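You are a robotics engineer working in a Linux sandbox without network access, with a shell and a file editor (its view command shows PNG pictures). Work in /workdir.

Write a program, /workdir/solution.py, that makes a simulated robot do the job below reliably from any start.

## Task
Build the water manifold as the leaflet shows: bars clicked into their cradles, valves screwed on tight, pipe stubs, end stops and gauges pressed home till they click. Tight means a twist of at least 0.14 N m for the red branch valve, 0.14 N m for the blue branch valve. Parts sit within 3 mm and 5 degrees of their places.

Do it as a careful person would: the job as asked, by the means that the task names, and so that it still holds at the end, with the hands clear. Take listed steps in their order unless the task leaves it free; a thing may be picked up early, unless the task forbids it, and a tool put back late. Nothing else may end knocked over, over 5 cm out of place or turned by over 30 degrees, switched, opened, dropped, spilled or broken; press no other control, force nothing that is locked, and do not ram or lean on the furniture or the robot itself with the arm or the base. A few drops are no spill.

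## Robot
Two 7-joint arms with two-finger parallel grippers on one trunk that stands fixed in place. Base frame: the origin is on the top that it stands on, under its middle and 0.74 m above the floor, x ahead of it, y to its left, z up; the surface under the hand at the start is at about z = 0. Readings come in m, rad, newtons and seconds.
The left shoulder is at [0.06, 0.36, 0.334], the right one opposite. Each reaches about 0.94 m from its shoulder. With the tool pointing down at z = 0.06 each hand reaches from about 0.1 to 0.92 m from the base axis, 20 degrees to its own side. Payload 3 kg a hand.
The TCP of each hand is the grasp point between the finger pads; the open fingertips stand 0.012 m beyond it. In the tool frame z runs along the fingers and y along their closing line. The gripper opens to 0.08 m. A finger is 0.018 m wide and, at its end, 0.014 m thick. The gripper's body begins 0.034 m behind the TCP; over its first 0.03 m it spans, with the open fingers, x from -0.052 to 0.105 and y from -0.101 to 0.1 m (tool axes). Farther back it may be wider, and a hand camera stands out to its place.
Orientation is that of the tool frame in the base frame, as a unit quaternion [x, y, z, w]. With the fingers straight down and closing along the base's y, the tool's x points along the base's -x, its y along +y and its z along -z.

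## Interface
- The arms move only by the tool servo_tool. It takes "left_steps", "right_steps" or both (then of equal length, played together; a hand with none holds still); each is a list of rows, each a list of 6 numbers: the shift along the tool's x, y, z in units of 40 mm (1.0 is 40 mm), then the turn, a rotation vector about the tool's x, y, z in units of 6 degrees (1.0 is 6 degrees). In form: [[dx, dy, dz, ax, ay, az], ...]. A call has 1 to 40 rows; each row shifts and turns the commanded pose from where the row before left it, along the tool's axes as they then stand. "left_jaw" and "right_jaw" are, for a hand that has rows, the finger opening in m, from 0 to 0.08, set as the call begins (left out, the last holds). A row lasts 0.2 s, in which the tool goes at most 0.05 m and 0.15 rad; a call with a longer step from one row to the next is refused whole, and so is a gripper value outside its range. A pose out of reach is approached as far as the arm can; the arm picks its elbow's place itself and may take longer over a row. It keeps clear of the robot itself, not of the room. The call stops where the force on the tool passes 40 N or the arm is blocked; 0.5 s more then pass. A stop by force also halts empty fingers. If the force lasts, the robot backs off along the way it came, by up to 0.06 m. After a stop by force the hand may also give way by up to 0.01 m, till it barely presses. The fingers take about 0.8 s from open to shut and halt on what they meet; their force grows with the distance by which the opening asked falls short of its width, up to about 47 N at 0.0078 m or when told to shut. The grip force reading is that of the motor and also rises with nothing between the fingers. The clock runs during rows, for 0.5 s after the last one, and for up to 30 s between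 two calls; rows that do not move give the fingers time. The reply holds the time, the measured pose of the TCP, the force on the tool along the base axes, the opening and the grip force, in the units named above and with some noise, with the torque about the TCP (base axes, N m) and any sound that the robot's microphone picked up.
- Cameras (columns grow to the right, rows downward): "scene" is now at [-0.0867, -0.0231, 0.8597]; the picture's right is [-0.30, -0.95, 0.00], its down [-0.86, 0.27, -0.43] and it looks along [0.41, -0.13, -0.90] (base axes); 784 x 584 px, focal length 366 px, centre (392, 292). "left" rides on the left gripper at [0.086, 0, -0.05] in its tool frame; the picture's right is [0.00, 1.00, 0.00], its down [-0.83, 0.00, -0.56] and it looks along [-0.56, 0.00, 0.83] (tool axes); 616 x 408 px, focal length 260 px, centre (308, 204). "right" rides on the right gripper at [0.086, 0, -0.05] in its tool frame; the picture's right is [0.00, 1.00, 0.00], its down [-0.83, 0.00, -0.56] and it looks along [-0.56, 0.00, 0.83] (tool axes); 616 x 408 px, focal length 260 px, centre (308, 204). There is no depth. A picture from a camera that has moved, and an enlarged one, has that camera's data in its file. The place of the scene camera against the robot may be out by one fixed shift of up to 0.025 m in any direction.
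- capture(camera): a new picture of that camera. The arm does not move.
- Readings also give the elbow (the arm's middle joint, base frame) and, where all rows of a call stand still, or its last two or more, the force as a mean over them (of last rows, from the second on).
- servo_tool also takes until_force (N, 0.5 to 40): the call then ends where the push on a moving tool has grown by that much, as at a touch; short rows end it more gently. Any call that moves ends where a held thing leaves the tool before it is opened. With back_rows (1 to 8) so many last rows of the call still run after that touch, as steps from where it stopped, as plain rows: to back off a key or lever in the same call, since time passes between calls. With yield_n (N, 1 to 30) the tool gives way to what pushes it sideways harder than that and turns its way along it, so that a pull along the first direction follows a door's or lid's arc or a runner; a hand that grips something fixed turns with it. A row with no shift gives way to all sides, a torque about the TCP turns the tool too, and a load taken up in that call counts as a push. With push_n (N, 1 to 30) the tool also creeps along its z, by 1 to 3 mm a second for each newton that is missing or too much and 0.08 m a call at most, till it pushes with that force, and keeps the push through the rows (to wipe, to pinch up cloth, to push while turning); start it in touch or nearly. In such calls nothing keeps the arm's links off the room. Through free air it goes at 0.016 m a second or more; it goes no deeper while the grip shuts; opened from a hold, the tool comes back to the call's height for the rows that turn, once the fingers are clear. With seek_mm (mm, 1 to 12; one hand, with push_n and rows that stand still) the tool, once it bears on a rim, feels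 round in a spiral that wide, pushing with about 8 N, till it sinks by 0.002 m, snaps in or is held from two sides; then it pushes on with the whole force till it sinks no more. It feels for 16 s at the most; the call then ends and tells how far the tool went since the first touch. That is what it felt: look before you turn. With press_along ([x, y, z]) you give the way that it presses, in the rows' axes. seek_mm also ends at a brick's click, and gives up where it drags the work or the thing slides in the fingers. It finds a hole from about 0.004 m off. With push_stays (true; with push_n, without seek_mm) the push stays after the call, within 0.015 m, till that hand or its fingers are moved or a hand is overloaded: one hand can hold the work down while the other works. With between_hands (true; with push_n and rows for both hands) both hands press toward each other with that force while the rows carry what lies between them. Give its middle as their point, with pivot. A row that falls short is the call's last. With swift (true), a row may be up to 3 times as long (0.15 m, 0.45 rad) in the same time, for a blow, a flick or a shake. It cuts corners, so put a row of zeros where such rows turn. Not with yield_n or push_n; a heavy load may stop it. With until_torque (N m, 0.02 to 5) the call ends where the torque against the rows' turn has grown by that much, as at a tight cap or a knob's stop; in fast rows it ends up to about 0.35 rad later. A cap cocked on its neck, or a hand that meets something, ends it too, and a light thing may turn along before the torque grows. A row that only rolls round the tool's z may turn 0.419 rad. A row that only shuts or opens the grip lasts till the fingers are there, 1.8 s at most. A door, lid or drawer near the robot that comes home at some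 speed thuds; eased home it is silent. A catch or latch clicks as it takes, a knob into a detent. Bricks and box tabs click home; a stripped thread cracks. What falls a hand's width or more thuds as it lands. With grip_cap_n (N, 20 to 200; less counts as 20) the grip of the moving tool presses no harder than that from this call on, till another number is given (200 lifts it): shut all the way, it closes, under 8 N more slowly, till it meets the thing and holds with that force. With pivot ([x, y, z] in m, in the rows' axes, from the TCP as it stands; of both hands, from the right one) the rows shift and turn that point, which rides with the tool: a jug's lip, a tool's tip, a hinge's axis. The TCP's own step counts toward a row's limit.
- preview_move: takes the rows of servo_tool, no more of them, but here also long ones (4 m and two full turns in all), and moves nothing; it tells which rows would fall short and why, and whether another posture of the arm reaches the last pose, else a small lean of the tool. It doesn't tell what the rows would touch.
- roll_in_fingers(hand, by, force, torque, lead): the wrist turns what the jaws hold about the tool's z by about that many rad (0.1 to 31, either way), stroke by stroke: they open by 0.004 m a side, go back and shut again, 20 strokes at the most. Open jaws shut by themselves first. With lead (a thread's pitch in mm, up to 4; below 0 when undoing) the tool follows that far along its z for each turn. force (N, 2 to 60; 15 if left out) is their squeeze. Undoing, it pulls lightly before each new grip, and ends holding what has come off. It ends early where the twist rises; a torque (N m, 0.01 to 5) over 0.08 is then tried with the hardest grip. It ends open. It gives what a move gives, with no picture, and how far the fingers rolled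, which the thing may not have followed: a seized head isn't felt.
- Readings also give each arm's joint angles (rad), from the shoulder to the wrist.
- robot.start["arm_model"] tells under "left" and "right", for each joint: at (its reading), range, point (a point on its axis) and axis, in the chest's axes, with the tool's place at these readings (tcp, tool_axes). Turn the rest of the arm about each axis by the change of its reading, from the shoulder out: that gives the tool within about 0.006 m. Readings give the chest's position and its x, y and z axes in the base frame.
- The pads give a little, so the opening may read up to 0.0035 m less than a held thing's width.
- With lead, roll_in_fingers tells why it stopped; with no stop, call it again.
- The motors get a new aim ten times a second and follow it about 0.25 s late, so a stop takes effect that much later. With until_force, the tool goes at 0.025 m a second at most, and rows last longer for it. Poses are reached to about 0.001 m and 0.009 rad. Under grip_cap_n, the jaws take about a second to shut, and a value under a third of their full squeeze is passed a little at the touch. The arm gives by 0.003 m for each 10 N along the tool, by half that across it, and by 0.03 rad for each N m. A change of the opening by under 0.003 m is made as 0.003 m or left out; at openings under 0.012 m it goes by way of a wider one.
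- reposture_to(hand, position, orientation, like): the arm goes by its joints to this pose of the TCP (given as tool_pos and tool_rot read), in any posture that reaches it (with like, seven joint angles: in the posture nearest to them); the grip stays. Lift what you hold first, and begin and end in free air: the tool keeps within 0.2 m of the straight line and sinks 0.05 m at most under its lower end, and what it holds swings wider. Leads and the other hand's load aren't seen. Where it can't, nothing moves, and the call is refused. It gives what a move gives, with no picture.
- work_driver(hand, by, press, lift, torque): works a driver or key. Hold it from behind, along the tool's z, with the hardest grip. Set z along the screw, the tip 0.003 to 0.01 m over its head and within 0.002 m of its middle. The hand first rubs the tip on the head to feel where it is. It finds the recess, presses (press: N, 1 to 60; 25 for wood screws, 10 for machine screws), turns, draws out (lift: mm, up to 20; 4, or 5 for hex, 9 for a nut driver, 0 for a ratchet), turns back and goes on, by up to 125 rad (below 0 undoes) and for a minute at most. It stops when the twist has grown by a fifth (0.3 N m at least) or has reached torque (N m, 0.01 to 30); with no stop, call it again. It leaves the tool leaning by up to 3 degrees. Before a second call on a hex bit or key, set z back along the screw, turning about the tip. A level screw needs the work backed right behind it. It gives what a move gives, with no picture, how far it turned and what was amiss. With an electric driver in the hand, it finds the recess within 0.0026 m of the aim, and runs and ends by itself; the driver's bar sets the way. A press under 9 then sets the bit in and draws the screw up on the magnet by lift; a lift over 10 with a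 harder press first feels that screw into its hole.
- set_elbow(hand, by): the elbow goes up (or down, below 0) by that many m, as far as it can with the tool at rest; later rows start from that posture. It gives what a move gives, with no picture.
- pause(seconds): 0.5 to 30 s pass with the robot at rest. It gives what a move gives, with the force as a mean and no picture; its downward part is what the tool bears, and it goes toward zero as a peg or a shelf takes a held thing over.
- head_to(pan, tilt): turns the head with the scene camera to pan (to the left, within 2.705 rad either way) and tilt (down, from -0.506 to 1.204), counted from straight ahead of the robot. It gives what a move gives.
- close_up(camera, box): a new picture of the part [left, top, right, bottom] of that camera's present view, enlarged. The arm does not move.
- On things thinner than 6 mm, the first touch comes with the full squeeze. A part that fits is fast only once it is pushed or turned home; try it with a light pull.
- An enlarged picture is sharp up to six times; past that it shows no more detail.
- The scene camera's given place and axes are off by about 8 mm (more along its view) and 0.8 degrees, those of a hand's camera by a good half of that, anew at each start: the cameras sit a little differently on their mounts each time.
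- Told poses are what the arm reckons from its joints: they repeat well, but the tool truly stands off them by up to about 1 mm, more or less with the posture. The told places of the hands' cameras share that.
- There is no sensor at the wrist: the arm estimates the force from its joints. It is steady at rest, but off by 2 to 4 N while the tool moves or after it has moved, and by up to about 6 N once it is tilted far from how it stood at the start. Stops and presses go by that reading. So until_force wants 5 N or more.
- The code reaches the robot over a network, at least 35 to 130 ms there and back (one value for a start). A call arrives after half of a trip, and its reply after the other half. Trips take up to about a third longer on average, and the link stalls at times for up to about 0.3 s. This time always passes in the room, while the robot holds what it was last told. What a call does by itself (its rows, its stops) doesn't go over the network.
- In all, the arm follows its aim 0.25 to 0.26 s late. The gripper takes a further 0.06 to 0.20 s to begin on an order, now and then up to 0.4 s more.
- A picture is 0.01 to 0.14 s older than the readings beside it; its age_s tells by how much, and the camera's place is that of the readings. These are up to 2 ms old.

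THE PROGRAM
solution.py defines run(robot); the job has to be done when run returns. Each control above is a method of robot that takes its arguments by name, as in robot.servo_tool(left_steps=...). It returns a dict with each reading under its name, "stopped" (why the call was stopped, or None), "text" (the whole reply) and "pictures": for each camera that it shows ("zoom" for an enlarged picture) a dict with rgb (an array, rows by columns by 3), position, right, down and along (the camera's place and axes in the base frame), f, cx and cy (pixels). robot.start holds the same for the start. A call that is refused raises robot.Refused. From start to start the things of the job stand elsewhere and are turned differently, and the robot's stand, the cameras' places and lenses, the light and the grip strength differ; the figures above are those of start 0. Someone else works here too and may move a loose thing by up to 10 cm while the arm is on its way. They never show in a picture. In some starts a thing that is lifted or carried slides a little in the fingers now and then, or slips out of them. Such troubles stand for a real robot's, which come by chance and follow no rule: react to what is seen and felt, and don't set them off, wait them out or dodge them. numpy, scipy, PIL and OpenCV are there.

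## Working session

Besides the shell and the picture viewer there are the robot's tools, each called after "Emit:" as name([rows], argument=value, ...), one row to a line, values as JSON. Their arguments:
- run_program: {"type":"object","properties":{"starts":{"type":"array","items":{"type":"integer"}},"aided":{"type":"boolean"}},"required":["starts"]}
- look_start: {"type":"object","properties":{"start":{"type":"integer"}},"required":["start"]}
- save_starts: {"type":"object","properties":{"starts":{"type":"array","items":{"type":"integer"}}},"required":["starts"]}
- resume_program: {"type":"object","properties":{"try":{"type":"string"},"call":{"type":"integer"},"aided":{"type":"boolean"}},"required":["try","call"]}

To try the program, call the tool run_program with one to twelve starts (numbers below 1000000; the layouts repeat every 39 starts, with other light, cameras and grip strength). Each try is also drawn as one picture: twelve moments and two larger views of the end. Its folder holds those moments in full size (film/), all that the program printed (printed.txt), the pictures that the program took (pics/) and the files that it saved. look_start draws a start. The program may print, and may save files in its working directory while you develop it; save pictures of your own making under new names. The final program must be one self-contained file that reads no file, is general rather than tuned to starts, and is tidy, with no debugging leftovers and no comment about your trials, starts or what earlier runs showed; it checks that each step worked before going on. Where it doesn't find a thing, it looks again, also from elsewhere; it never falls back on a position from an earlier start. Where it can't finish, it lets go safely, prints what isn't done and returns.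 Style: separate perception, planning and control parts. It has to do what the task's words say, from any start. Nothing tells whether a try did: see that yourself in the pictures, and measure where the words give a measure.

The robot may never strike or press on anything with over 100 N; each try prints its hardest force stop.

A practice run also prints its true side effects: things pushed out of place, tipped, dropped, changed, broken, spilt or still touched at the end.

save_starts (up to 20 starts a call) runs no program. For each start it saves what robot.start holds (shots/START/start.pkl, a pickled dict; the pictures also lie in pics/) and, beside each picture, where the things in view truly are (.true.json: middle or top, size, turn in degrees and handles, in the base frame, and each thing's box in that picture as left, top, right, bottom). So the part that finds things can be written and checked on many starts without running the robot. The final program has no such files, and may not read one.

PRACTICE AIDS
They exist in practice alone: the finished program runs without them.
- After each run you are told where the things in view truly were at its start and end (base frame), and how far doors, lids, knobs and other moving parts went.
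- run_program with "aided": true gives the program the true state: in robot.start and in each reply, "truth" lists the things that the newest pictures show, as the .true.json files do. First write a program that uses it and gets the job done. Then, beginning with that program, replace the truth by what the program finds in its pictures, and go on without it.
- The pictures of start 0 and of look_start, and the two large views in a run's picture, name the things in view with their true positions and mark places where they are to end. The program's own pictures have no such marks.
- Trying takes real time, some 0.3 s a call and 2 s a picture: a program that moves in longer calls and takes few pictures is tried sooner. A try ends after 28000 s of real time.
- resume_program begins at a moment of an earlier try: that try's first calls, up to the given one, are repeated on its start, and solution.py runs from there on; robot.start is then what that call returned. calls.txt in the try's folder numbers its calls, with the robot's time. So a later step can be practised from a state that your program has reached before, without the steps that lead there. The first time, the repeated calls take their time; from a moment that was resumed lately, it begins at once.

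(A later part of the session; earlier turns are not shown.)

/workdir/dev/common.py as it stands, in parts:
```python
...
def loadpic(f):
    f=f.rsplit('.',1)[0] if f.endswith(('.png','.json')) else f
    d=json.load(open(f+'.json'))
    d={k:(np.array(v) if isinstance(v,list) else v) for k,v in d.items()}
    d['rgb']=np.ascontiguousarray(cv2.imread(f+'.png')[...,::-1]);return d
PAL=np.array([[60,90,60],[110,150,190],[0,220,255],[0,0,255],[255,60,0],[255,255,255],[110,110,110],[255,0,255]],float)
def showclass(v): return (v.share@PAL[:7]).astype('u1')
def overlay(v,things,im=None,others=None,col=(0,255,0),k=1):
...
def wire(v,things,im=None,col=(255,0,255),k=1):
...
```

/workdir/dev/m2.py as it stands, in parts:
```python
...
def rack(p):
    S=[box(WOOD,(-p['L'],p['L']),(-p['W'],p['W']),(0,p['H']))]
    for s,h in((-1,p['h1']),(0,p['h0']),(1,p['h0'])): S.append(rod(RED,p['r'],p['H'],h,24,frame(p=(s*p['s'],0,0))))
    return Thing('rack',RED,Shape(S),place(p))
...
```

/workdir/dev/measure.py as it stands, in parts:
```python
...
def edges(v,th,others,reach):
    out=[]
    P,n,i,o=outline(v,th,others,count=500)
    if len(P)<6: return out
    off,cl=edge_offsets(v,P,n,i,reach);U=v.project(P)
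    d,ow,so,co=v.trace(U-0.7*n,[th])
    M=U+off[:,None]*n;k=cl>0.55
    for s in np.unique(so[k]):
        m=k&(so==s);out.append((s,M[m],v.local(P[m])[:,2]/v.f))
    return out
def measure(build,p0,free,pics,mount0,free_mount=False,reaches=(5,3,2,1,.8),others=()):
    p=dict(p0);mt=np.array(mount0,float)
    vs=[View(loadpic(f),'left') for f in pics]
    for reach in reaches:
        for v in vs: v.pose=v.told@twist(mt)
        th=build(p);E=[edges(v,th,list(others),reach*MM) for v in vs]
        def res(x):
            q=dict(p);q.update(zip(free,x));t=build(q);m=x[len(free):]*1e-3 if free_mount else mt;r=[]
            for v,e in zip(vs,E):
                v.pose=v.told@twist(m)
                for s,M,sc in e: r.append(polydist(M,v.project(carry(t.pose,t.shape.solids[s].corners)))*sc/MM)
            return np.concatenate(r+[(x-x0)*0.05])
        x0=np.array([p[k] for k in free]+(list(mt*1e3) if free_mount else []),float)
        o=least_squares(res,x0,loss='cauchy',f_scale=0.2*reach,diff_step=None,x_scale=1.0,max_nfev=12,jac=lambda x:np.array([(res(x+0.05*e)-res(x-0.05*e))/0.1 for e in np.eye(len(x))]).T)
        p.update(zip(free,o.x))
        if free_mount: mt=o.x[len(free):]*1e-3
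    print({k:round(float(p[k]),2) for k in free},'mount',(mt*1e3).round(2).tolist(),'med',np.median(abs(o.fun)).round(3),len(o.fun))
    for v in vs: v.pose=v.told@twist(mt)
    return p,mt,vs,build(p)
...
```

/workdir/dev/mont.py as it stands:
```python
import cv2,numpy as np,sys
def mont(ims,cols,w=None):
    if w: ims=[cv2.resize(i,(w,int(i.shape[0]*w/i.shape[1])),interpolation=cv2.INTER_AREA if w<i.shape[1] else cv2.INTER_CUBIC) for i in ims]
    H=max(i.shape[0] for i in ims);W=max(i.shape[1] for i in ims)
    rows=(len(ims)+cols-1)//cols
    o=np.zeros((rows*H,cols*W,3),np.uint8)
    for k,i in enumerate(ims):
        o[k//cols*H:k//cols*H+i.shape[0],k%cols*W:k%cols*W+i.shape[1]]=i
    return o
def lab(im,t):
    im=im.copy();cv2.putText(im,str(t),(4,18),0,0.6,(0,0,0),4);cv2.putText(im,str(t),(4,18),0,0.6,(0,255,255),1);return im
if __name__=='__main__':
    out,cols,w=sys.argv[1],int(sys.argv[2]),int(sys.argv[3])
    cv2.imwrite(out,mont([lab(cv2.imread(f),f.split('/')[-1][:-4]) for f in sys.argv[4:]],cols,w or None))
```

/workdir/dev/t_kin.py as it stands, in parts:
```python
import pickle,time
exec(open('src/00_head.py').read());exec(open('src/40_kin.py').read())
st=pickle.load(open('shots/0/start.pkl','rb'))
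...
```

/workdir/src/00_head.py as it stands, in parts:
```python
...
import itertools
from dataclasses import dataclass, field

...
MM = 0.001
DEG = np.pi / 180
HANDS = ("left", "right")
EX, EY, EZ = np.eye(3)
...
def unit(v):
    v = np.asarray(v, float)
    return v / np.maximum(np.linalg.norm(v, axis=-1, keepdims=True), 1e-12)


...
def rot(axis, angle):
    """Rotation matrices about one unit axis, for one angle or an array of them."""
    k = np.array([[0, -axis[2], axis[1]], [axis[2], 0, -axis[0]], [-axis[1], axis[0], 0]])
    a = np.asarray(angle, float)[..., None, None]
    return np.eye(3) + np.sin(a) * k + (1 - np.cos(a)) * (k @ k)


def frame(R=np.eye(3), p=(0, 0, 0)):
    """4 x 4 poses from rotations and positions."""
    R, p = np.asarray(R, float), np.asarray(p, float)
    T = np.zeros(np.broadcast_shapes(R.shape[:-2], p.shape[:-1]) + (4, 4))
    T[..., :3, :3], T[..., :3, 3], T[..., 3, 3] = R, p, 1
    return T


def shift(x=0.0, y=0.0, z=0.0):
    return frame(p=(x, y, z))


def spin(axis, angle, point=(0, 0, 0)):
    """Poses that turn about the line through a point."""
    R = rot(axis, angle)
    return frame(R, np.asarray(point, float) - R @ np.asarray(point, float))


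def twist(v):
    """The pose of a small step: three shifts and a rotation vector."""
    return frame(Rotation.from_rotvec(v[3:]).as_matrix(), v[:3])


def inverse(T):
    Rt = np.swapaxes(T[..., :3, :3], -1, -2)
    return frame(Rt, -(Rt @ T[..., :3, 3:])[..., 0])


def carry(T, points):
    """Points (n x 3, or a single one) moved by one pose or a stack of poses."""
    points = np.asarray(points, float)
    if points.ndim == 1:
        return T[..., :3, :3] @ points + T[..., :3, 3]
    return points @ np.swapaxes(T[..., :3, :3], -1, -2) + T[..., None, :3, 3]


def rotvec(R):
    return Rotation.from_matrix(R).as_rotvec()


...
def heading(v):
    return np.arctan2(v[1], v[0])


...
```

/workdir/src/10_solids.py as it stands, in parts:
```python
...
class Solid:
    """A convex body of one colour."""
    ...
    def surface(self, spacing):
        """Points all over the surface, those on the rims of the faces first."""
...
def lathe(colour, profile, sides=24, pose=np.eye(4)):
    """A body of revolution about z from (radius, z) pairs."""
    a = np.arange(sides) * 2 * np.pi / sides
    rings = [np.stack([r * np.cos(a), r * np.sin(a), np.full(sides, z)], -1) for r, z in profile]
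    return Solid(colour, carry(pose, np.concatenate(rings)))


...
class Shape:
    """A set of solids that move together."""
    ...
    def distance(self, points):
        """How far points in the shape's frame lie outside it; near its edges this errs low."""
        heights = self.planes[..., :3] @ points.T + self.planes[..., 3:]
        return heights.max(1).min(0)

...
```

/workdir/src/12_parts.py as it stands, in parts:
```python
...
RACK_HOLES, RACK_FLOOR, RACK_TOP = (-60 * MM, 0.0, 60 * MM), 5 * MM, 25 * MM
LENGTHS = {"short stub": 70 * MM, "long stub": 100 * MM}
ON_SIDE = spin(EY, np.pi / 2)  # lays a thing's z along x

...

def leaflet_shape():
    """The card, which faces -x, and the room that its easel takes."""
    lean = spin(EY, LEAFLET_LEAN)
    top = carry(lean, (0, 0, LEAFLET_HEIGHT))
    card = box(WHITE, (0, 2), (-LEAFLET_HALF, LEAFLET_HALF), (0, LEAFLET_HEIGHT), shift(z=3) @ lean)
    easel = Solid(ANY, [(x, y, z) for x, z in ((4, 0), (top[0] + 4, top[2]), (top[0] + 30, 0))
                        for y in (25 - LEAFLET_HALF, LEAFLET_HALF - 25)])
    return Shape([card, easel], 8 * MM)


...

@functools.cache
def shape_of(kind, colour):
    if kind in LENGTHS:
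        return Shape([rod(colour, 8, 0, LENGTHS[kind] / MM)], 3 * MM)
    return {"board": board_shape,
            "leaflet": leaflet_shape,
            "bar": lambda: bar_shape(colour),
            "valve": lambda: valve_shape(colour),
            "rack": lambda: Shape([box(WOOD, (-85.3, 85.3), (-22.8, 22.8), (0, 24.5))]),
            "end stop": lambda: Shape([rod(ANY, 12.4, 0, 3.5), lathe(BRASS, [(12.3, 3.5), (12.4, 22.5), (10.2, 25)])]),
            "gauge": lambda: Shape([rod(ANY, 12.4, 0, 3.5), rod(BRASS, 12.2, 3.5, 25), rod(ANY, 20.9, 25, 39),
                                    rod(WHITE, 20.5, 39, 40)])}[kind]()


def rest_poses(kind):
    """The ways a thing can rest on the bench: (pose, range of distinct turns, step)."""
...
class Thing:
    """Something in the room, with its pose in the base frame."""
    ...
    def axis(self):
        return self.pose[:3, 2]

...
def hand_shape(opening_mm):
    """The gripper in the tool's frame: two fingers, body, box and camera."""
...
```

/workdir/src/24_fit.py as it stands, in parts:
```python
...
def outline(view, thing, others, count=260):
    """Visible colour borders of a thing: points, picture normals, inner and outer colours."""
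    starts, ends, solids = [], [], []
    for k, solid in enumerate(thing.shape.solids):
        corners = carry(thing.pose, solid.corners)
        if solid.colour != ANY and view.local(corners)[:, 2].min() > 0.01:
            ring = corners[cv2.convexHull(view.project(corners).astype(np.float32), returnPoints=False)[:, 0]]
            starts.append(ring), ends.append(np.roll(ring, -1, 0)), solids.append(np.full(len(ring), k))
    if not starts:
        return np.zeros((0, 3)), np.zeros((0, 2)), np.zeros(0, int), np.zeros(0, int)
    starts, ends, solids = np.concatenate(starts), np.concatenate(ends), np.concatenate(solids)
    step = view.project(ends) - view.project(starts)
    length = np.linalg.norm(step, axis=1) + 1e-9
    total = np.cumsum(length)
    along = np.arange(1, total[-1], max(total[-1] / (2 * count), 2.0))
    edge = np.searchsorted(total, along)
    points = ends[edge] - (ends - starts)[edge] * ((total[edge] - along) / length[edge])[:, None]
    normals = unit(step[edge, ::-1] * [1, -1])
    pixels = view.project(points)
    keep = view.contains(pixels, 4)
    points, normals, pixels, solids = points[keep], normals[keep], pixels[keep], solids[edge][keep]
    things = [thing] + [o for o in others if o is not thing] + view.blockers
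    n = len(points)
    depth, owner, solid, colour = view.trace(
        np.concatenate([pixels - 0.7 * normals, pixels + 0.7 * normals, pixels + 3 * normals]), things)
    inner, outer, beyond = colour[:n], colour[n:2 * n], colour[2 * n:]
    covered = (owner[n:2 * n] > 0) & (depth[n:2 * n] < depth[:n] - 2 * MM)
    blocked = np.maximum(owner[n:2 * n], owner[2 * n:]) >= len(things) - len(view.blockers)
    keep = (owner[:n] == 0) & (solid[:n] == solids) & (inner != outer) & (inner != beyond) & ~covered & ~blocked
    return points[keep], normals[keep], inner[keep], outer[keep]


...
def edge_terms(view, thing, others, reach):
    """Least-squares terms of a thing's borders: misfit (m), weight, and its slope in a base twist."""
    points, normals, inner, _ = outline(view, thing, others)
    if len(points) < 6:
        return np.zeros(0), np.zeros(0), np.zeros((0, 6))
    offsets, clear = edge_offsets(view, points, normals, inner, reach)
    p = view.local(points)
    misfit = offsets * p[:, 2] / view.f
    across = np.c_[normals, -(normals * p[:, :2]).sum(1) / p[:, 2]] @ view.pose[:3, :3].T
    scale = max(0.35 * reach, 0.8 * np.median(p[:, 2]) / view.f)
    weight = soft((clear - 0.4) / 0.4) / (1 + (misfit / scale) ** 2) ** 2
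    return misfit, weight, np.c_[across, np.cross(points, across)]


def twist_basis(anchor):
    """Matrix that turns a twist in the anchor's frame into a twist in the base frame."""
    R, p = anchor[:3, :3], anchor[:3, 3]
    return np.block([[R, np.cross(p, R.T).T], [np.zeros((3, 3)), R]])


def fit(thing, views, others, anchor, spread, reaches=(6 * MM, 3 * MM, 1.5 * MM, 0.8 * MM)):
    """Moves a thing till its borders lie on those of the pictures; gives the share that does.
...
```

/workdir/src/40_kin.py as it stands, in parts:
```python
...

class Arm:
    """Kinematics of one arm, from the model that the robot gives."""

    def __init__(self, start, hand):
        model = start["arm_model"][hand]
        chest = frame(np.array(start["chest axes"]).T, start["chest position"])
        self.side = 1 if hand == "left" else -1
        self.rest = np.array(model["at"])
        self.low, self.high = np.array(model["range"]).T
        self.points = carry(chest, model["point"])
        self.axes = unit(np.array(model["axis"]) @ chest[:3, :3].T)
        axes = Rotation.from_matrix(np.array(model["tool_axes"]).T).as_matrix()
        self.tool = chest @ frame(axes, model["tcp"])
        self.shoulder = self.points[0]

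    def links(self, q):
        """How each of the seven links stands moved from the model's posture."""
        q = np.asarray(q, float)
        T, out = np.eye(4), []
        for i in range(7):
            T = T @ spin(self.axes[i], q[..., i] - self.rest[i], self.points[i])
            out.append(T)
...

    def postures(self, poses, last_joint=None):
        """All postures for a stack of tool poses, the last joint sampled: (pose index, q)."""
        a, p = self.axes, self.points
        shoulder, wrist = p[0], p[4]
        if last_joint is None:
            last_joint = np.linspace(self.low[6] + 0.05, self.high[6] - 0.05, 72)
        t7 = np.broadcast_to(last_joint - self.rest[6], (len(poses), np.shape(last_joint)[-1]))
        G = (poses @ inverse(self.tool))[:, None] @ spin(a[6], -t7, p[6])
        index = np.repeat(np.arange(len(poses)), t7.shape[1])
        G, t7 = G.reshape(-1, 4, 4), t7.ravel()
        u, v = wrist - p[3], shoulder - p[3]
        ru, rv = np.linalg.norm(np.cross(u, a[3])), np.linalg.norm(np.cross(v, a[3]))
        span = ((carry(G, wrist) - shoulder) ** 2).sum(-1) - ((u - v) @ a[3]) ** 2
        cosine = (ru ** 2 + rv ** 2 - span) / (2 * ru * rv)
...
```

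View /workdir/v/m.png

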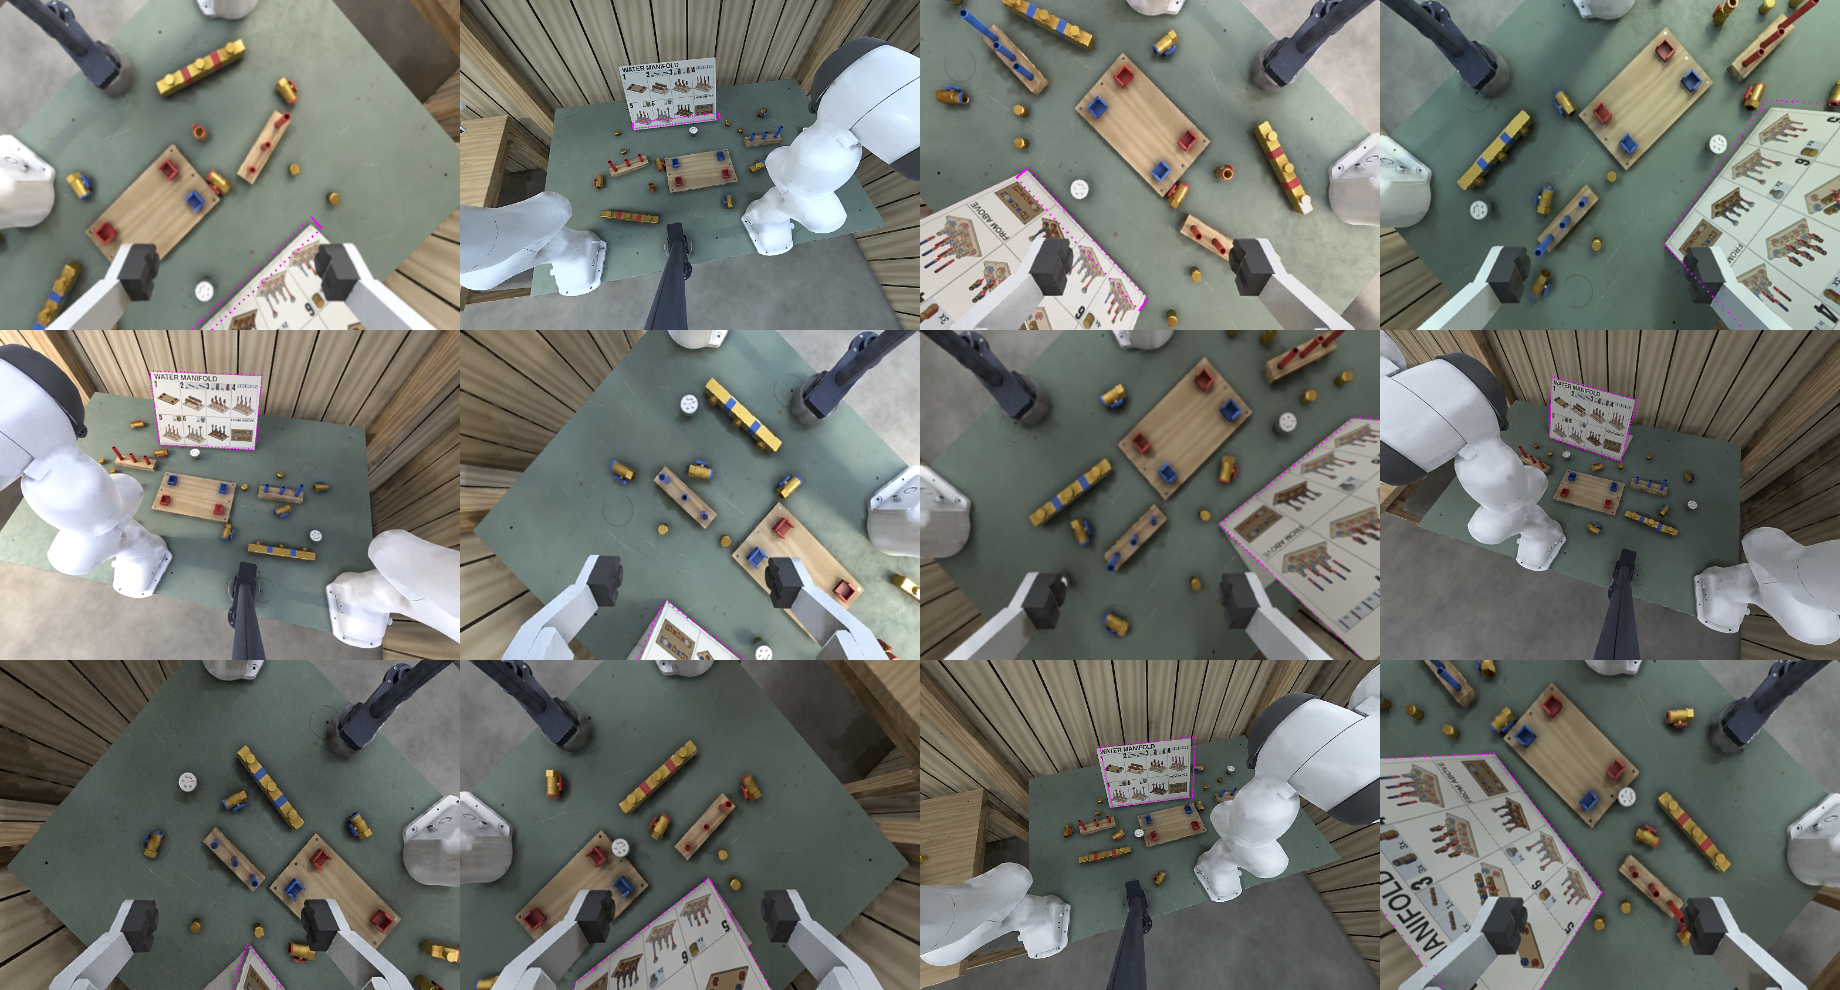

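```bash
cd /workdir && python3 - <<'E'
s=open('src/12_parts.py').read()
a=s.index('def leaflet_shape');b=s.index('@functools.cache\ndef shape_of')
s=s[:a]+'''def leaflet_shape():
    """The card, which faces -x, and the room that its easel takes."""
    card = box(WHITE, (0, 1), (-214, 214), (0, 306), shift(z=2) @ spin(EY, 30 * DEG))
    easel = Solid(ANY, [(x, y, z) for x, z in ((2, 0), (155, 265), (170, 0)) for y in (-212, 212)])
    return Shape([card, easel], 8 * MM)


'''+s[b:]
open('src/12_parts.py','w').write(s)
E
cat > src/20_view.py <<'E'


# ======================================================================================
# Perception: pictures
# ======================================================================================

def soft(x):
    return np.clip(0.5 + x, 0, 1)


def chroma(rgb):
    """Log ratios of red and blue to green, and the smoothed picture."""
    smooth = cv2.GaussianBlur(rgb.astype(np.float32), (0, 0), 0.8)
    log = np.log(smooth + 6)
    return log[..., 0] - log[..., 1], log[..., 2] - log[..., 1], smooth


def colour_cast(pictures):
    """How much greener than usual a camera shows the bench top."""
    found = []
    for picture in pictures:
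        r, b, _ = chroma(picture["rgb"])
        green = -r - 0.6 * b
        found.append(green[(green > 0.085) & (r < 0.0) & (np.abs(b + 0.08) < 0.15)])
    found = np.concatenate(found)
    return float(np.median(found)) - 0.155 if len(found) > 2000 else 0.0


def classify(rgb, cast):
    """The share of each colour class in each pixel; glare may be brass as well as wood."""
    r, b, smooth = chroma(rgb)
    r, b, level = r + 0.6 * cast, b + 0.66 * cast, smooth.mean(-1) + 6
    glare = soft((smooth[..., :2].min(-1) - 228) / 20)
    share = np.zeros((7,) + r.shape, np.float32)
    rest = np.ones_like(r)
    for colour, evidence in ((RED, (r + 0.3 * b - 0.32) / 0.16), (BLUE, (b - 0.5 * r - 0.36) / 0.2),
                             (BRASS, (0.5 * r - b - 0.45 * np.maximum(r, 0) - 0.43) / 0.1),
                             (BENCH, (-r - 0.6 * b - 0.07 - 0.4 * glare) / 0.06), (WOOD, (r - b - 0.2) / 0.1)):
        share[colour] = rest * soft(evidence)
        rest = rest - share[colour]
    share[BRASS] += glare * share[WOOD]
    small = [cv2.resize(m, None, fx=0.125, fy=0.125, interpolation=cv2.INTER_AREA)
             for m in (share[BENCH] * level, share[BENCH])]
    lit, weight = (cv2.GaussianBlur(m, (0, 0), 6) + 0.02 * m.mean() for m in small)
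    bench = cv2.resize((lit + 0.01) / (weight + 1e-4), r.shape[::-1])
    share[WHITE] = rest * np.maximum(soft((level / bench - 1.2) / 0.4), glare)
    share[GREY] = rest - share[WHITE]
    return share


class View:
    """A picture with its camera; `mount` corrects the camera's told pose."""

    def __init__(self, picture, mount=np.eye(4), cast=0.0):
        axes = np.array([picture["right"], picture["down"], picture["along"]]).T
        self.told = frame(Rotation.from_matrix(axes).as_matrix(), picture["position"])
        self.pose = self.told @ mount
        self.f, self.centre = picture["f"], np.array([picture["cx"], picture["cy"]]) - 0.5
        self.rgb = picture["rgb"]
        self.share = classify(self.rgb, cast)
        self.size = np.array(self.rgb.shape[1::-1])
        self.screen = np.full(self.rgb.shape[:2], np.inf, np.float32)

    @property
    def eye(self):
        return self.pose[:3, 3]

    def local(self, points):
        return (np.asarray(points) - self.eye) @ self.pose[:3, :3]

    def project(self, points):
        p = self.local(points)
        return p[..., :2] / np.maximum(p[..., 2:], 0.005) * self.f + self.centre

    def rays(self, pixels):
        xy = (np.asarray(pixels) - self.centre) / self.f
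        return unit(np.concatenate([xy, np.ones_like(xy[..., :1])], -1) @ self.pose[:3, :3].T)

    def contains(self, pixels, border=0):
        return ((pixels >= border) & (pixels <= self.size - 1 - border)).all(-1)

    def mask_robot(self, fingers, balls):
        """Notes where the hand's own fingers and other parts of the robot hide the room."""
        self.screen[:] = np.inf
        depths = self.local(balls[:, :3])[:, 2]
        for k in np.argsort(-depths):
            if depths[k] > balls[k, 3] + 0.02:
                cv2.circle(self.screen, self.project(balls[k, :3]).astype(int).tolist(),
                           int(balls[k, 3] * self.f / depths[k]), float(np.linalg.norm(balls[k, :3] - self.eye)), -1)
        for corners in fingers:
            ring = cv2.convexHull(self.project(corners).astype(np.int32))
            cv2.fillConvexPoly(self.screen, ring, 0.0)
            cv2.polylines(self.screen, [ring], True, 0.0, int(0.03 * self.f))

    def shows(self, points, border=0):
        """Whether points lie in the picture with nothing of the robot before them."""
        pixels = self.project(points)
        u, v = np.moveaxis(np.clip(pixels.round(), 0, self.size - 1).astype(int), -1, 0)
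        return self.contains(pixels, border) & (self.screen[v, u] > np.linalg.norm(points - self.eye, axis=-1))

    def sample(self, pixels):
        """Colour shares at an array (n x m x 2) of pixel places."""
        where = np.ascontiguousarray(pixels, np.float32)
        return np.stack([cv2.remap(layer, where, None, cv2.INTER_LINEAR, borderMode=cv2.BORDER_REPLICATE)
                         for layer in self.share], -1)

    def trace(self, pixels, things):
        """What each pixel meets first: distance, index of the thing (-1: none), solid, colour."""
        rays = self.rays(pixels)
        depth = np.full(len(rays), np.inf)
        owner, solid = np.full((2, len(rays)), -1)
        colour = np.full(len(rays), BENCH)
        for k, thing in enumerate(things):
            to_middle = thing.middle - self.eye
            near = np.flatnonzero(to_middle @ to_middle - (rays @ to_middle) ** 2 < thing.shape.radius ** 2)
            if len(near):
                t = thing.shape.hit(carry(inverse(thing.pose), self.eye), rays[near] @ thing.pose[:3, :3])
                first = t.min(1) < depth[near]
                near, t = near[first], t[first]
                depth[near], owner[near], solid[near] = t.min(1), k, t.argmin(1)
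                colour[near] = thing.shape.colours[solid[near]]
        return depth, owner, solid, colour
E
python3 - <<'E'
s=open('/workdir/src/24_fit.py').read()
s=s.replace("keep = view.contains(pixels, 4)","keep = view.shows(points, 4)")
s=s.replace("    things = [thing] + [o for o in others if o is not thing] + view.blockers\n","    things = [thing] + [o for o in others if o is not thing]\n")
s=s.replace("    blocked = np.maximum(owner[n:2 * n], owner[2 * n:]) >= len(things) - len(view.blockers)\n","")
s=s.replace(" & ~covered & ~blocked"," & ~covered")
s=s.replace("Visible colour borders of a thing: points, picture normals, inner and outer colours.","Visible colour borders of a thing: points, their normals in the picture, inner colours.")
s=s.replace("np.zeros((0, 2)), np.zeros(0, int), np.zeros(0, int)","np.zeros((0, 2)), np.zeros(0, int)").replace("inner[keep], outer[keep]","inner[keep]").replace("points, normals, inner, _ = outline","points, normals, inner = outline")
s+='''

def fit_on_bench(thing, views, others, reaches=(6 * MM, 3 * MM, 1.5 * MM)):
    """Fits a thing that can only slide and turn on a level surface."""
    round_ = thing.kind in ROUND and abs(thing.axis[2]) > 0.99
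    spread = (0.01, 0.01, 0, 0, 0, 0 if round_ else 0.2)
    return fit(thing, views, others, frame(p=thing.middle), spread, reaches)


def calibrate(views, board, others):
    """The correction of a hand camera's mount that makes its views agree on the board."""
    spread = np.array([6 * MM] * 3 + [0.01] * 3 + [0.02, 0.02, 0.5 * MM, 0.001, 0.001, 0.05])
    start, state = board.pose, np.zeros(12)
    for reach in np.repeat((12 * MM, 6 * MM, 3 * MM, 1.5 * MM, 1 * MM), 2):
        H, g = np.eye(12), -state / spread
        for view in views:
            view.pose = view.told @ twist(state[:6])
            misfit, weight, slope = edge_terms(view, board, others, reach)
            J = np.c_[-slope @ twist_basis(view.pose), slope @ twist_basis(board.pose)] * spread
            w = weight / (0.25 * reach) ** 2 * 40 / max(len(misfit), 40)
            H, g = H + J.T @ (J * w[:, None]), g + J.T @ (w * misfit)
        state = state + spread * np.linalg.solve(H, g)
        board.pose = start @ twist(state[6:])
    return twist(state[:6])


# How well a seen colour (column) bears out an expected one (row).
LIKENESS = np.array([[1, -1, -1, -1, -1, -1, 0],
                     [-1, 1, 0, 0, 0, 0, 0],
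                     [-1, 0, 1, -0.7, -1, -0.3, -0.2],
                     [-1, -1, -1, 1, -1, -0.5, -0.3],
                     [-1, -1, -1, -1, 1, -0.5, -0.3],
                     [-1, -1, -1, -1, -1, 1, 0.2],
                     [0, 0, 0, 0, 0, 0, 0],
                     [0, 0, 0, 0, 0, 0, 0]], np.float32)
TELLING = np.array([1, 1, 1, 2.5, 2.5, 1, 0, 0], np.float32)  # the weight of each colour


def agreement(thing, views, others):
    """How well the pictures bear a thing out (-1..1), and how much of it they show (m2, share)."""
    things = [thing] + [o for o in others if o is not thing]
    score = area = shown = 0.0
    for view in views:
        corners = carry(thing.pose, thing.shape.corners)
        if view.local(corners)[:, 2].min() < 0.01:
            continue
        pixels = view.project(corners)
        low, high = pixels.min(0), pixels.max(0)
        step = np.sqrt(np.prod(high - low) / 900)
        grid = np.stack(np.meshgrid(*(np.arange(a, b, step) for a, b in zip(low, high))), -1).reshape(-1, 2)
        depth, _, _, colour = view.trace(grid, [thing])
        on = TELLING[colour] > 0
        grid, depth, colour = grid[on], depth[on], colour[on]
        seen = view.shows(view.eye + view.rays(grid) * depth[:, None]) & (view.trace(grid, things)[1] == 0)
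        if seen.any():
            weight = (TELLING[colour] * (step * depth / view.f) ** 2)[seen]
            likeness = (view.sample(grid[None, seen])[0] * LIKENESS[colour[seen]]).sum(1).clip(-1, 1)
            score, area, shown = score + weight @ likeness, area + weight.sum(), max(shown, seen.mean())
    return score / max(area, 1e-9), area, shown
'''
open('/workdir/src/24_fit.py','w').write(s)
s=open('/workdir/src/12_parts.py').read()
s=s.replace('ON_SIDE =','ROUND = ("short stub", "long stub", "end stop", "gauge")\nON_SIDE =')
open('/workdir/src/12_parts.py','w').write(s)
E
cat > src/26_find.py <<'E'


# ======================================================================================
# Perception: finding things
# ======================================================================================

class Sheet:
    """A view laid flat on a level just above the bench, for matching stencils of the parts."""
    CELL, LEVEL, PAD = 2 * MM, 0.02, 130

    def __init__(self, view, area, known):
        self.eye, self.origin = view.eye, np.asarray(area[0]) - self.PAD * self.CELL
        x, y = np.meshgrid(*(np.arange(a, b, self.CELL) for a, b in zip(*area)))
        points = np.stack([x, y, np.full_like(x, self.LEVEL)], -1)
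        share = view.sample(view.project(points)) * view.shows(points)[..., None]
        self.share = np.pad(share, ((self.PAD, self.PAD), (self.PAD, self.PAD), (0, 0)))
        for thing in known:
            self.blank(thing)

    def cells(self, points):
        """Where points appear on the sheet."""
        ray = points - self.eye
        on_level = self.eye + ray * (self.LEVEL - self.eye[2]) / np.minimum(ray[..., 2:], -0.01)
        return (on_level[..., :2] - self.origin) / self.CELL

    def blank(self, thing):
        mask = np.zeros(self.share.shape[:2], np.uint8)
        for solid in thing.shape.solids:
            ring = cv2.convexHull(self.cells(carry(thing.pose, solid.corners)).round().astype(np.int32))
            cv2.fillConvexPoly(mask, ring, 1)
            cv2.polylines(mask, [ring], True, 1, 2)
        self.share[mask > 0] = 0

    def stencil(self, shape, pose, colours):
        """Weights for each colour, with a rim that should not show it, and the corner cell."""
        corners = [carry(pose, s.corners) for s in shape.solids]
        cells = [self.cells(c) for c in corners]
        low = np.concatenate(cells).min(0).astype(int) - 4
        size = np.concatenate(cells).max(0).astype(int) + 5 - low
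        label = np.zeros(size[::-1] * 2, np.uint8)
        for k in np.argsort([-np.linalg.norm(c.mean(0) - self.eye) for c in corners]):
            ring = cv2.convexHull((cells[k] - low + 0.25).astype(np.float32) * 2)
            cv2.fillConvexPoly(label, (ring * 16).astype(np.int32), int(shape.colours[k]), shift=4)
        rim = cv2.dilate(label, np.ones((11, 11))).astype(bool) & ~cv2.dilate(label, np.ones((3, 3))).astype(bool)
        weights = np.stack([TELLING[c] * (label == c) - 0.6 / len(colours) * rim for c in colours], -1)
        return cv2.resize(weights.astype(np.float32), size.tolist(), interpolation=cv2.INTER_AREA), low

    def match(self, kind, colour, low, high):
        """The best place for a kind of thing with its middle between two cells: (gain, thing)."""
        shape = shape_of(kind, colour)
        colours = [c for c in set(shape.colours) if TELLING[c] > 0]
        middle = (low + high) // 2
        place = self.origin + middle * self.CELL
        x0, y0 = np.maximum(low - self.PAD, 0)
        evidence = (self.share[y0:high[1] + self.PAD, x0:high[0] + self.PAD] @ LIKENESS[colours].T).clip(-1, 1)
        best = (0.0, None)
        for rest, turns, step in rest_poses(kind):
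            for yaw in np.arange(0, turns - 1e-6, step):
                pose = shift(*place) @ spin(EZ, yaw) @ rest
                weights, corner = self.stencil(shape, pose, colours)
                x, y = corner + low - middle - (x0, y0)
                width, height = weights.shape[1::-1] + high - low
                window = evidence[max(y, 0):y + height, max(x, 0):x + width]
                if window.shape[:2] == (height, width):
                    _, score, _, at = cv2.minMaxLoc(cv2.matchTemplate(window, weights, cv2.TM_CCORR))
                    gain = score - 0.42 * np.abs(weights).sum()
                    if gain > best[0]:
                        best = (gain, Thing(kind, colour, shift(*(at + low - middle) * self.CELL) @ pose))
        return best

    def blobs(self, colours):
        """Patches of these colours: first cell, last cell, and the area of each colour (m2)."""
        mask = (self.share[..., colours].sum(-1) > 0.5).astype(np.uint8)
        mask = cv2.morphologyEx(mask, cv2.MORPH_CLOSE, np.ones((3, 3)))
        count, labels, stats, _ = cv2.connectedComponentsWithStats(cv2.morphologyEx(mask, cv2.MORPH_OPEN, np.ones((3, 3))))
        for k in range(1, count):
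            x, y, w, h, cells = stats[k]
            if cells >= 40:
                inside = cv2.dilate((labels[y - 3:y + h + 3, x - 3:x + w + 3] == k).astype(np.uint8), np.ones((7, 7)))
                areas = self.share[y - 3:y + h + 3, x - 3:x + w + 3][inside > 0].sum(0) * self.CELL ** 2
                yield np.array([x, y]), np.array([x + w, y + h]), areas

    def guesses(self, kinds):
        """Explains the sheet's coloured patches by things of these kinds, the largest gain first."""
        colours = list({c for kind in kinds for c in shape_of(*kind).colours if TELLING[c] > 0})
        found, tried = [], set()
        for _ in range(5):
            fresh = [b for b in self.blobs(colours) if (*b[0], *b[1]) not in tried]
            for low, high, areas in fresh:
                matches = [self.match(*kind, low, high) for kind in kinds if could_be(*kind, areas)]
                _, thing = max(matches, key=lambda m: m[0], default=(0, None))
                if thing is None:
                    tried.add((*low, *high))
                    continue
                if (high - low).max() * self.CELL > 2 * thing.shape.radius + 0.04:
                    cell = ((thing.middle[:2] - self.origin) / self.CELL).astype(int)
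                    thing = self.match(thing.kind, thing.colour, cell - 6, cell + 6)[1] or thing
                found.append(thing)
                self.blank(thing)
        return found


def could_be(kind, colour, areas):
    """Whether a patch holds enough of the colours that a kind of thing must show (mm2)."""
    needs = {"board": {WOOD: 15000}, "rack": {WOOD: 2000}, "bar": {BRASS: 2000, colour: 300},
             "valve": {BRASS: 250, colour: 50}, "end stop": {BRASS: 200}, "gauge": {}}.get(kind, {colour: 400})
    if kind == "gauge" and areas[WHITE] < 300 * MM ** 2:
        needs = {BRASS: 200}
    return all(areas[c] > a * MM ** 2 for c, a in needs.items())


def overlap(a, b):
    """Whether two things would take up the same room."""
    if np.linalg.norm(a.middle - b.middle) > a.shape.radius + b.shape.radius:
        return False
    return b.shape.distance(carry(inverse(b.pose), a.points)).min() < -4.5 * MM


def discover(views, wanted, known, area):
    """Up to the wanted numbers of things (a count for each kind and colour) beside the known ones."""
    rated = []
    for view in views:
        guesses = Sheet(view, area, known).guesses(list(wanted))
        for thing in guesses:
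            fit_on_bench(thing, [view], known + guesses)
            others = known + [g for g in guesses if not overlap(g, thing)]
            ratings = [agreement(thing, [v], others) for v in views]
            if max(score * (shown > 0.5) for score, _, shown in ratings) > 0.55:
                rated.append((sum((score - 0.3) * size for score, size, _ in ratings), thing))
    found, left = [], Counter(wanted)
    for gain, thing in sorted(rated, key=lambda r: -r[0]):
        if gain > 0 and left[thing.kind, thing.colour] > 0 and not any(overlap(thing, o) for o in known + found):
            found.append(thing)
            left[thing.kind, thing.colour] -= 1
    return found


def stubs_in(rack, views, wanted, known):
    """The stubs that stand in a rack's free holes."""
    found = []
    for x in RACK_HOLES:
        rated = []
        for kind, colour in wanted:
            stub = Thing(kind, colour, rack.pose @ shift(x, 0, RACK_FLOOR))
            if not any(overlap(stub, o) for o in known if o is not rack):
                score, size, _ = agreement(stub, views, known)
                rated.append(((score - 0.15) * size * (score > 0.3), stub))
        gain, stub = max(rated, key=lambda r: r[0], default=(0, None))
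        if gain > 0:
            found.append(stub)
    return found


def find_leaflet(views, board):
    """The leaflet behind the board: the pose in which its card's rim parts pale from coloured."""
    corners = shape_of("leaflet", WHITE).solids[0].corners[[0, 2, 3, 1]]
    share = np.linspace(0.02, 0.98, 16)[:, None, None]
    rim = corners + share * (np.roll(corners, -1, 0) - corners)
    inward = unit(np.roll(corners, -2, 0) - np.roll(corners, -1, 0))
    best = np.array([board.pose[0, 3] + 0.24, board.pose[1, 3], 0.0])
    for step, counts in ((0.016, (9, 13, 8)), (0.006, (3, 3, 3)), (0.003, (3, 3, 3))):
        tries = best + step * np.array(list(itertools.product(*(range(-n, n + 1) for n in counts)))) * (1, 1, 3)
        poses = frame(rot(EZ, tries[:, 2]), tries * (1, 1, 0))
        inner, outer = (carry(poses, (rim + side * step * inward).reshape(-1, 3)) for side in (1, -1))
        score = np.zeros(len(tries))
        for view in views:
            pale = [view.sample(view.project(p)) @ np.array([0, 0, 0, 0, 0, 1, 0.7]) for p in (inner, outer)]
            score += ((pale[0] - pale[1]) * (view.shows(inner) & view.shows(outer))).sum(1)
        best = tries[score.argmax()]
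    return Thing("leaflet", WHITE, poses[score.argmax()]) if score.max() > 8 else None
E
sed -i 's/^from dataclasses/from collections import Counter\nfrom dataclasses/' src/00_head.py
sed -i 's/def showclass(v): return (v.share@PAL\[:7\])/def showclass(v): return (np.moveaxis(v.share,0,-1)@PAL[:7]).clip(0,255)/; s/P,n,i,o=outline/P,n,i=outline/' dev/common.py
sed -i "s/P,n,i,o=outline/P,n,i=outline/; s/View(loadpic(f),'left')/View(loadpic(f))/" dev/measure.py
cat > dev/t_find.py <<'E'
from common import *
CAM=frame(np.array([[0,1,0],[-.829,0,-.559],[-.559,0,.829]]).T,[0.086,0,-0.05])
def survey_views(s):
    d='/workdir/runs/%s_start%d/'%('007' if s==21 else '008',s)
    fs=sorted(f for f in glob.glob(d+'pics/*.png') if '000_' not in f)[:12]
    pics=[loadpic(f) for f in fs];vs=[]
    for h in(0,1):
        c=colour_cast(pics[6*h:6*h+6])
        for p in pics[6*h:6*h+6]:
            v=View(p,cast=c);T=v.pose@inverse(CAM)
            v.mask_robot([carry(T,x.corners) for x in hand_shape(80).solids[:4]],np.zeros((0,4)));vs.append(v)
    return vs,pickle.load(open(d+'survey.pkl','rb'))['truth']
def draw(things,truth=()):
    im=np.zeros((450,900,3),'u1');f=lambda p:np.c_[(0.9-p[:,1])*500,(0.82-p[:,0])*500]
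    for t in things:
        for s in t.shape.solids:
            cv2.polylines(im,[(cv2.convexHull(f(carry(t.pose,s.corners)).astype('f4'))*16).astype('i4')],True,PAL[s.colour].tolist(),1,cv2.LINE_AA,4)
    return im
if __name__=='__main__':
  ims=[]
  for s in map(int,sys.argv[1:]):
    t0=time.time();vs,truth=survey_views(s);wide=vs[::2]
    board,=discover([vs[0],vs[6]],{('board',WOOD):1},[],((0.1,-.6),(.55,.6)))
    lf=find_leaflet(wide,board);known=[board,lf];t1=time.time()
    c=board.pose[:2,3];area=(c+(-.37,-.67),c+(.5,.67))
    racks=discover(wide,{('rack',WOOD):2},known,area);known+=racks
    for r in racks:
        fit_on_bench(r,vs,known);known+=stubs_in(r,vs,[(k,c) for k in LENGTHS for c in(RED,BLUE)],known)
    t2=time.time()
    parts=discover(wide,{('bar',RED):1,('bar',BLUE):1,('valve',RED):3,('valve',BLUE):3,('end stop',BRASS):4,('gauge',WHITE):2},known,area);known+=parts
    print(s,len(known),'t',round(t1-t0,1),round(t2-t1,1),round(time.time()-t2,1),'board',c.round(3),round(heading(board.pose[:3,0])/DEG,1),'leaf',lf.pose[:2,3].round(3),[round(agreement(p,wide,known)[0],2) for p in parts])
    for t in truth:
        w=t['name'].split();kind={'bar':'bar','valve':'valve','stub':w[0]+' stub','stop':'end stop','gauge':'gauge','holder':'rack'}[w[-1]]
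        d,b=min([(np.linalg.norm(k.middle-t['centre']),k) for k in known if k.kind==kind]or[(9,None)],key=lambda a:a[0])
        if d>0.012 or abs(np.degrees(np.arccos(b.axis[2].clip(-1,1)))-t['tilt'])>15: print('   BAD',t['name'],t['centre'],t['tilt'],round(d,3))
    ims.append(lab(draw(known),s))
  cv2.imwrite('/workdir/v/m.png',mont(ims,2))
E
time python3 dev/t_find.py 0 1 2 3
```

```text
/workdir/src/20_view.py:69: RuntimeWarning: invalid value encountered in matmul
  return (np.asarray(points) - self.eye) @ self.pose[:3, :3]
/workdir/src/20_view.py:98: RuntimeWarning: invalid value encountered in cast
  u, v = np.moveaxis(np.clip(pixels.round(), 0, self.size - 1).astype(int), -1, 0)
Traceback (most recent call last):
  File "/workdir/dev/t_find.py", line 23, in <module>
    board,=discover([vs[0],vs[6]],{('board',WOOD):1},[],((0.1,-.6),(.55,.6)))
           ~~~~~~~~^^^^^^^^^^^^^^^^^^^^^^^^^^^^^^^^^^^^^^^^^^^^^^^^^^^^^^^^^^
  File "/workdir/src/26_find.py", line 127, in discover
    ratings = [agreement(thing, [v], others) for v in views]
               ~~~~~~~~~^^^^^^^^^^^^^^^^^^^^
  File "/workdir/src/24_fit.py", line 146, in agreement
    seen = view.shows(view.eye + view.rays(grid) * depth[:, None]) & (view.trace(grid, things)[1] == 0)
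           ~~~~~~~~~~^^^^^^^^^^^^^^^^^^^^^^^^^^^^^^^^^^^^^^^^^^^^^
  File "/workdir/src/20_view.py", line 99, in shows
    return self.contains(pixels, border) & (self.screen[v, u] > np.linalg.norm(points - self.eye, axis=-1))
                                            ~~~~~~~~~~~^^^^^^
IndexError: index -9223372036854775808 is out of bounds for axis 0 with size 408

real	0m1.366s
user	0m1.385s
sys	0m0.152s
```

```bash
cd /workdir && python3 - <<'E'
s=open('src/24_fit.py').read()
s=s.replace("TELLING = np.array([1, 1, 1, 2.5","TELLING = np.array([0, 1, 1, 2.5")
open('src/24_fit.py','w').write(s)
E
time python3 dev/t_find.py 0 1 2 3
```

```text
0 18 t 2.7 1.0 12.6 board [ 0.325 -0.152] 0.0 leaf [ 0.6   -0.079] [np.float64(0.48), np.float64(0.44), np.float64(0.78), np.float64(0.82), np.float64(0.72), np.float64(0.4), np.float64(0.41), np.float64(0.45), np.float64(0.75), np.float64(0.37), np.float64(0.42), np.float64(0.61), np.float64(0.48), np.float64(0.42)]
1 13 t 2.8 0.9 12.8 board [ 0.307 -0.256] 0.5 leaf [ 0.566 -0.314] [np.float64(0.55), np.float64(0.45), np.float64(0.48), np.float64(0.41), np.float64(0.44), np.float64(0.96), np.float64(0.82), np.float64(0.62), np.float64(0.77)]
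2 17 t 2.6 0.9 13.3 board [ 0.311 -0.1  ] 0.5 leaf [ 0.567 -0.029] [np.float64(0.59), np.float64(0.46), np.float64(0.88), np.float64(0.75), np.float64(0.63), np.float64(0.41), np.float64(0.42), np.float64(0.74), np.float64(0.29), np.float64(0.65), np.float64(0.2), np.float64(0.58), np.float64(0.43)]
3 18 t 2.6 1.0 12.1 board [ 0.314 -0.253] -0.1 leaf [ 0.468 -0.189] [np.float64(0.53), np.float64(0.66), np.float64(0.73), np.float64(0.5), np.float64(0.55), np.float64(0.93), np.float64(0.89), np.float64(0.61), np.float64(0.72), np.float64(0.72), np.float64(0.49), np.float64(0.76), np.float64(0.68), np.float64(0.85)]
real	1m6.050s
user	1m5.564s
sys	0m0.714s
```

```bash
cd /workdir && python3 - <<'E'
s=open('src/40_kin.py').read()
s=s.replace('''class Arm:
    """Kinematics''','''# Balls that cover an arm standing straight up: link, place from the shoulder, radius (mm).
ARM_BALLS = np.array([
    (0, 0, -75, 0, 60), (0, 0, -30, 0, 60), (0, 0, -30, -60, 58), (0, 0, 0, -120, 58),
    (1, 0, 30, 0, 60), (1, 0, 75, 0, 60), (1, 0, 30, 60, 58), (1, 0, 0, 120, 58), (1, 0, 0, 170, 58),
    (2, 0, 0, 220, 60), (2, 35, 25, 272, 60), (2, 82, 60, 316, 56), (2, 82, 20, 316, 56),
    (3, 82, -20, 316, 56), (3, 82, -60, 316, 56), (3, 35, -25, 360, 60), (3, 0, 0, 415, 60),
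    (4, 0, 0, 475, 60), (4, 0, 45, 520, 52), (4, 0, 80, 570, 38), (4, 0, 90, 615, 38), (4, 0, 90, 655, 40),
    (4, 0, 80, 700, 54), (4, 0, 45, 700, 54),
    (5, 0, 0, 700, 54), (5, 45, 0, 705, 56), (5, 88, 0, 735, 52), (5, 88, 0, 690, 50)])
# Balls in the tool's frame: the last link, then the hand, which only the other arm takes for balls.
WRIST_BALLS = np.array([(0, 0, -160, 48), (0, 0, -130, 48), (0, -68, -126, 27), (0, 72, -118, 14)])
HAND_BALLS = np.array([(0, y, -70, 50) for y in (-70, 0, 70)] + [(85, 0, -70, 32), (0, 35, -10, 32), (0, -35, -10, 32)])
UPRIGHT = np.array([0, 0, 0, 0, 0, np.pi, 0])


class Arm:
    """Kinematics''')
s=s.replace('''        self.shoulder = self.points[0]
''','''        self.shoulder = self.points[0]
        self.foot = self.shoulder * (1, 1, 0)
        upright, on_tool = self.links(UPRIGHT), np.concatenate([WRIST_BALLS, HAND_BALLS]) * MM
        self.ball_links = np.r_[ARM_BALLS[:, 0], np.full(len(on_tool), 6)]
        self.ball_radii = np.r_[ARM_BALLS[:, 4] * MM, on_tool[:, 3]]
        self.ball_places = np.r_[[carry(inverse(upright[b[0]]), self.shoulder + b[1:4] * MM) for b in ARM_BALLS],
                                 carry(self.tool, on_tool[:, :3])]
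''')
s=s.replace('''    def postures(self''','''    def balls(self, q):
        """Middles and radii of the balls that cover the arm."""
        middles = [carry(T, self.ball_places[self.ball_links == k]) for k, T in enumerate(self.links(q))]
        middles = np.concatenate(middles, -2)
        return np.concatenate([middles, np.broadcast_to(self.ball_radii[:, None], middles[..., :1].shape)], -1)

    def follow(self, q, poses):
        """Postures near a stack of given ones for nearby tool poses, and whether they reach them."""
        for _ in range(4):
            links = self.links(q)
            tool = links[-1] @ self.tool
            miss = np.c_[poses[:, :3, 3] - tool[:, :3, 3],
                         0.3 * rotvec(poses[:, :3, :3] @ np.swapaxes(tool[:, :3, :3], 1, 2))]
            axes = np.stack([T[:, :3, :3] @ a for T, a in zip(links, self.axes)], 1)
            points = np.stack([carry(T, p) for T, p in zip(links, self.points)], 1)
            Jt = np.concatenate([np.cross(axes, tool[:, None, :3, 3] - points), 0.3 * axes], -1)
            free = np.clip(np.minimum(q - self.low, self.high - q) / 0.15, 0.02, 1)[..., None] * Jt
            step = (free @ np.linalg.solve(np.swapaxes(Jt, 1, 2) @ free + 1e-5 * np.eye(6), miss[..., None]))[..., 0]
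            q = np.clip(q + step.clip(-0.3, 0.3), self.low, self.high)
        return q, np.linalg.norm(miss, axis=1) < 0.5 * MM

    def postures(self''')
s=s.replace("self.high[6] - 0.05, 72)","self.high[6] - 0.05, 48)")
s+='''
    def strain(self, q):
        """How awkward postures are: near joint ends, stretched, or with the elbow swung round."""
        room = np.minimum(q - self.low, self.high - q)
        near_ends = (np.maximum(1 - room / (0.4, 0.3, 0.4, 0.2, 0.4, 0.3, 0.5), 0) ** 2).sum(-1)
        stretched = np.maximum(1 - q[..., 3], 0) ** 2
        return 3 * near_ends + 8 * stretched + 0.35 * q[..., 2] ** 2 + 0.25 * q[..., 4] ** 2
'''
open('src/40_kin.py','w').write(s)
s=open('src/12_parts.py').read()
s=s.replace('''@functools.cache
def shape_of''','''def arm_foot_shape():
    """The fixed foot of an arm with the column above it, a little larger than it is."""
    plate = [(x, side * y, z) for x, y in ((78, 20), (60, 55), (10, 83), (-60, 100), (-160, 66))
             for side in (1, -1) for z in (0, 25)]
    hood = lathe(ANY, [(74, 0), (74, 60), (64, 145)], 16).corners / MM
    return Shape([Solid(ANY, np.r_[plate, hood, [(-130, 55, 115), (-130, -55, 115)]]), rod(ANY, 63, 145, 250, 16)], 7 * MM)


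def mast_shape():
    """The post of the scene camera, with room for its head."""
    return Shape([rod(ANY, 60, 0, 70, 12), box(ANY, (-75, 40), (-38, 38), (70, 700)),
                  box(ANY, (-200, 40), (-130, 130), (700, 960))], 12 * MM)


@functools.cache
def shape_of''')
s=s.replace('''            "leaflet": leaflet_shape,
''','''            "leaflet": leaflet_shape,
            "arm foot": arm_foot_shape,
            "mast": mast_shape,
''')
open('src/12_parts.py','w').write(s)
E
cat > dev/t_balls.py <<'E'
from common import *
ims=[]
for s in (0,4):
    d='/workdir/runs/008_start%d/'%s;S=pickle.load(open(d+'survey.pkl','rb'));st=S['start'];arms={h:Arm(st,h) for h in HANDS}
    fs=sorted(glob.glob(d+'pics/*.png'))
    for f,rd in ((d+'pics/000_scene.png',st),(fs[-2],S['log'][-1][2]),(fs[3],S['log'][0][2])):
        v=View(loadpic(f));im=wire(v,[Thing('mast',ANY,np.eye(4))]+[Thing('arm foot',ANY,shift(*a.foot)) for a in arms.values()])
        for h,a in arms.items():
            for b in a.balls(np.array(rd[h+'_joint angles'])):
                z=v.local(b[:3])[2]
                if z>.1: cv2.circle(im,v.project(b[:3]).astype(int).tolist(),int(b[3]*v.f/z),(0,255,0),1)
        ims.append(cv2.resize(im,(620,int(620*im.shape[0]/im.shape[1]))))
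cv2.imwrite('/workdir/v/m.png',mont(ims,3))
E
python3 dev/t_balls.py
```

```text
(no output)
```

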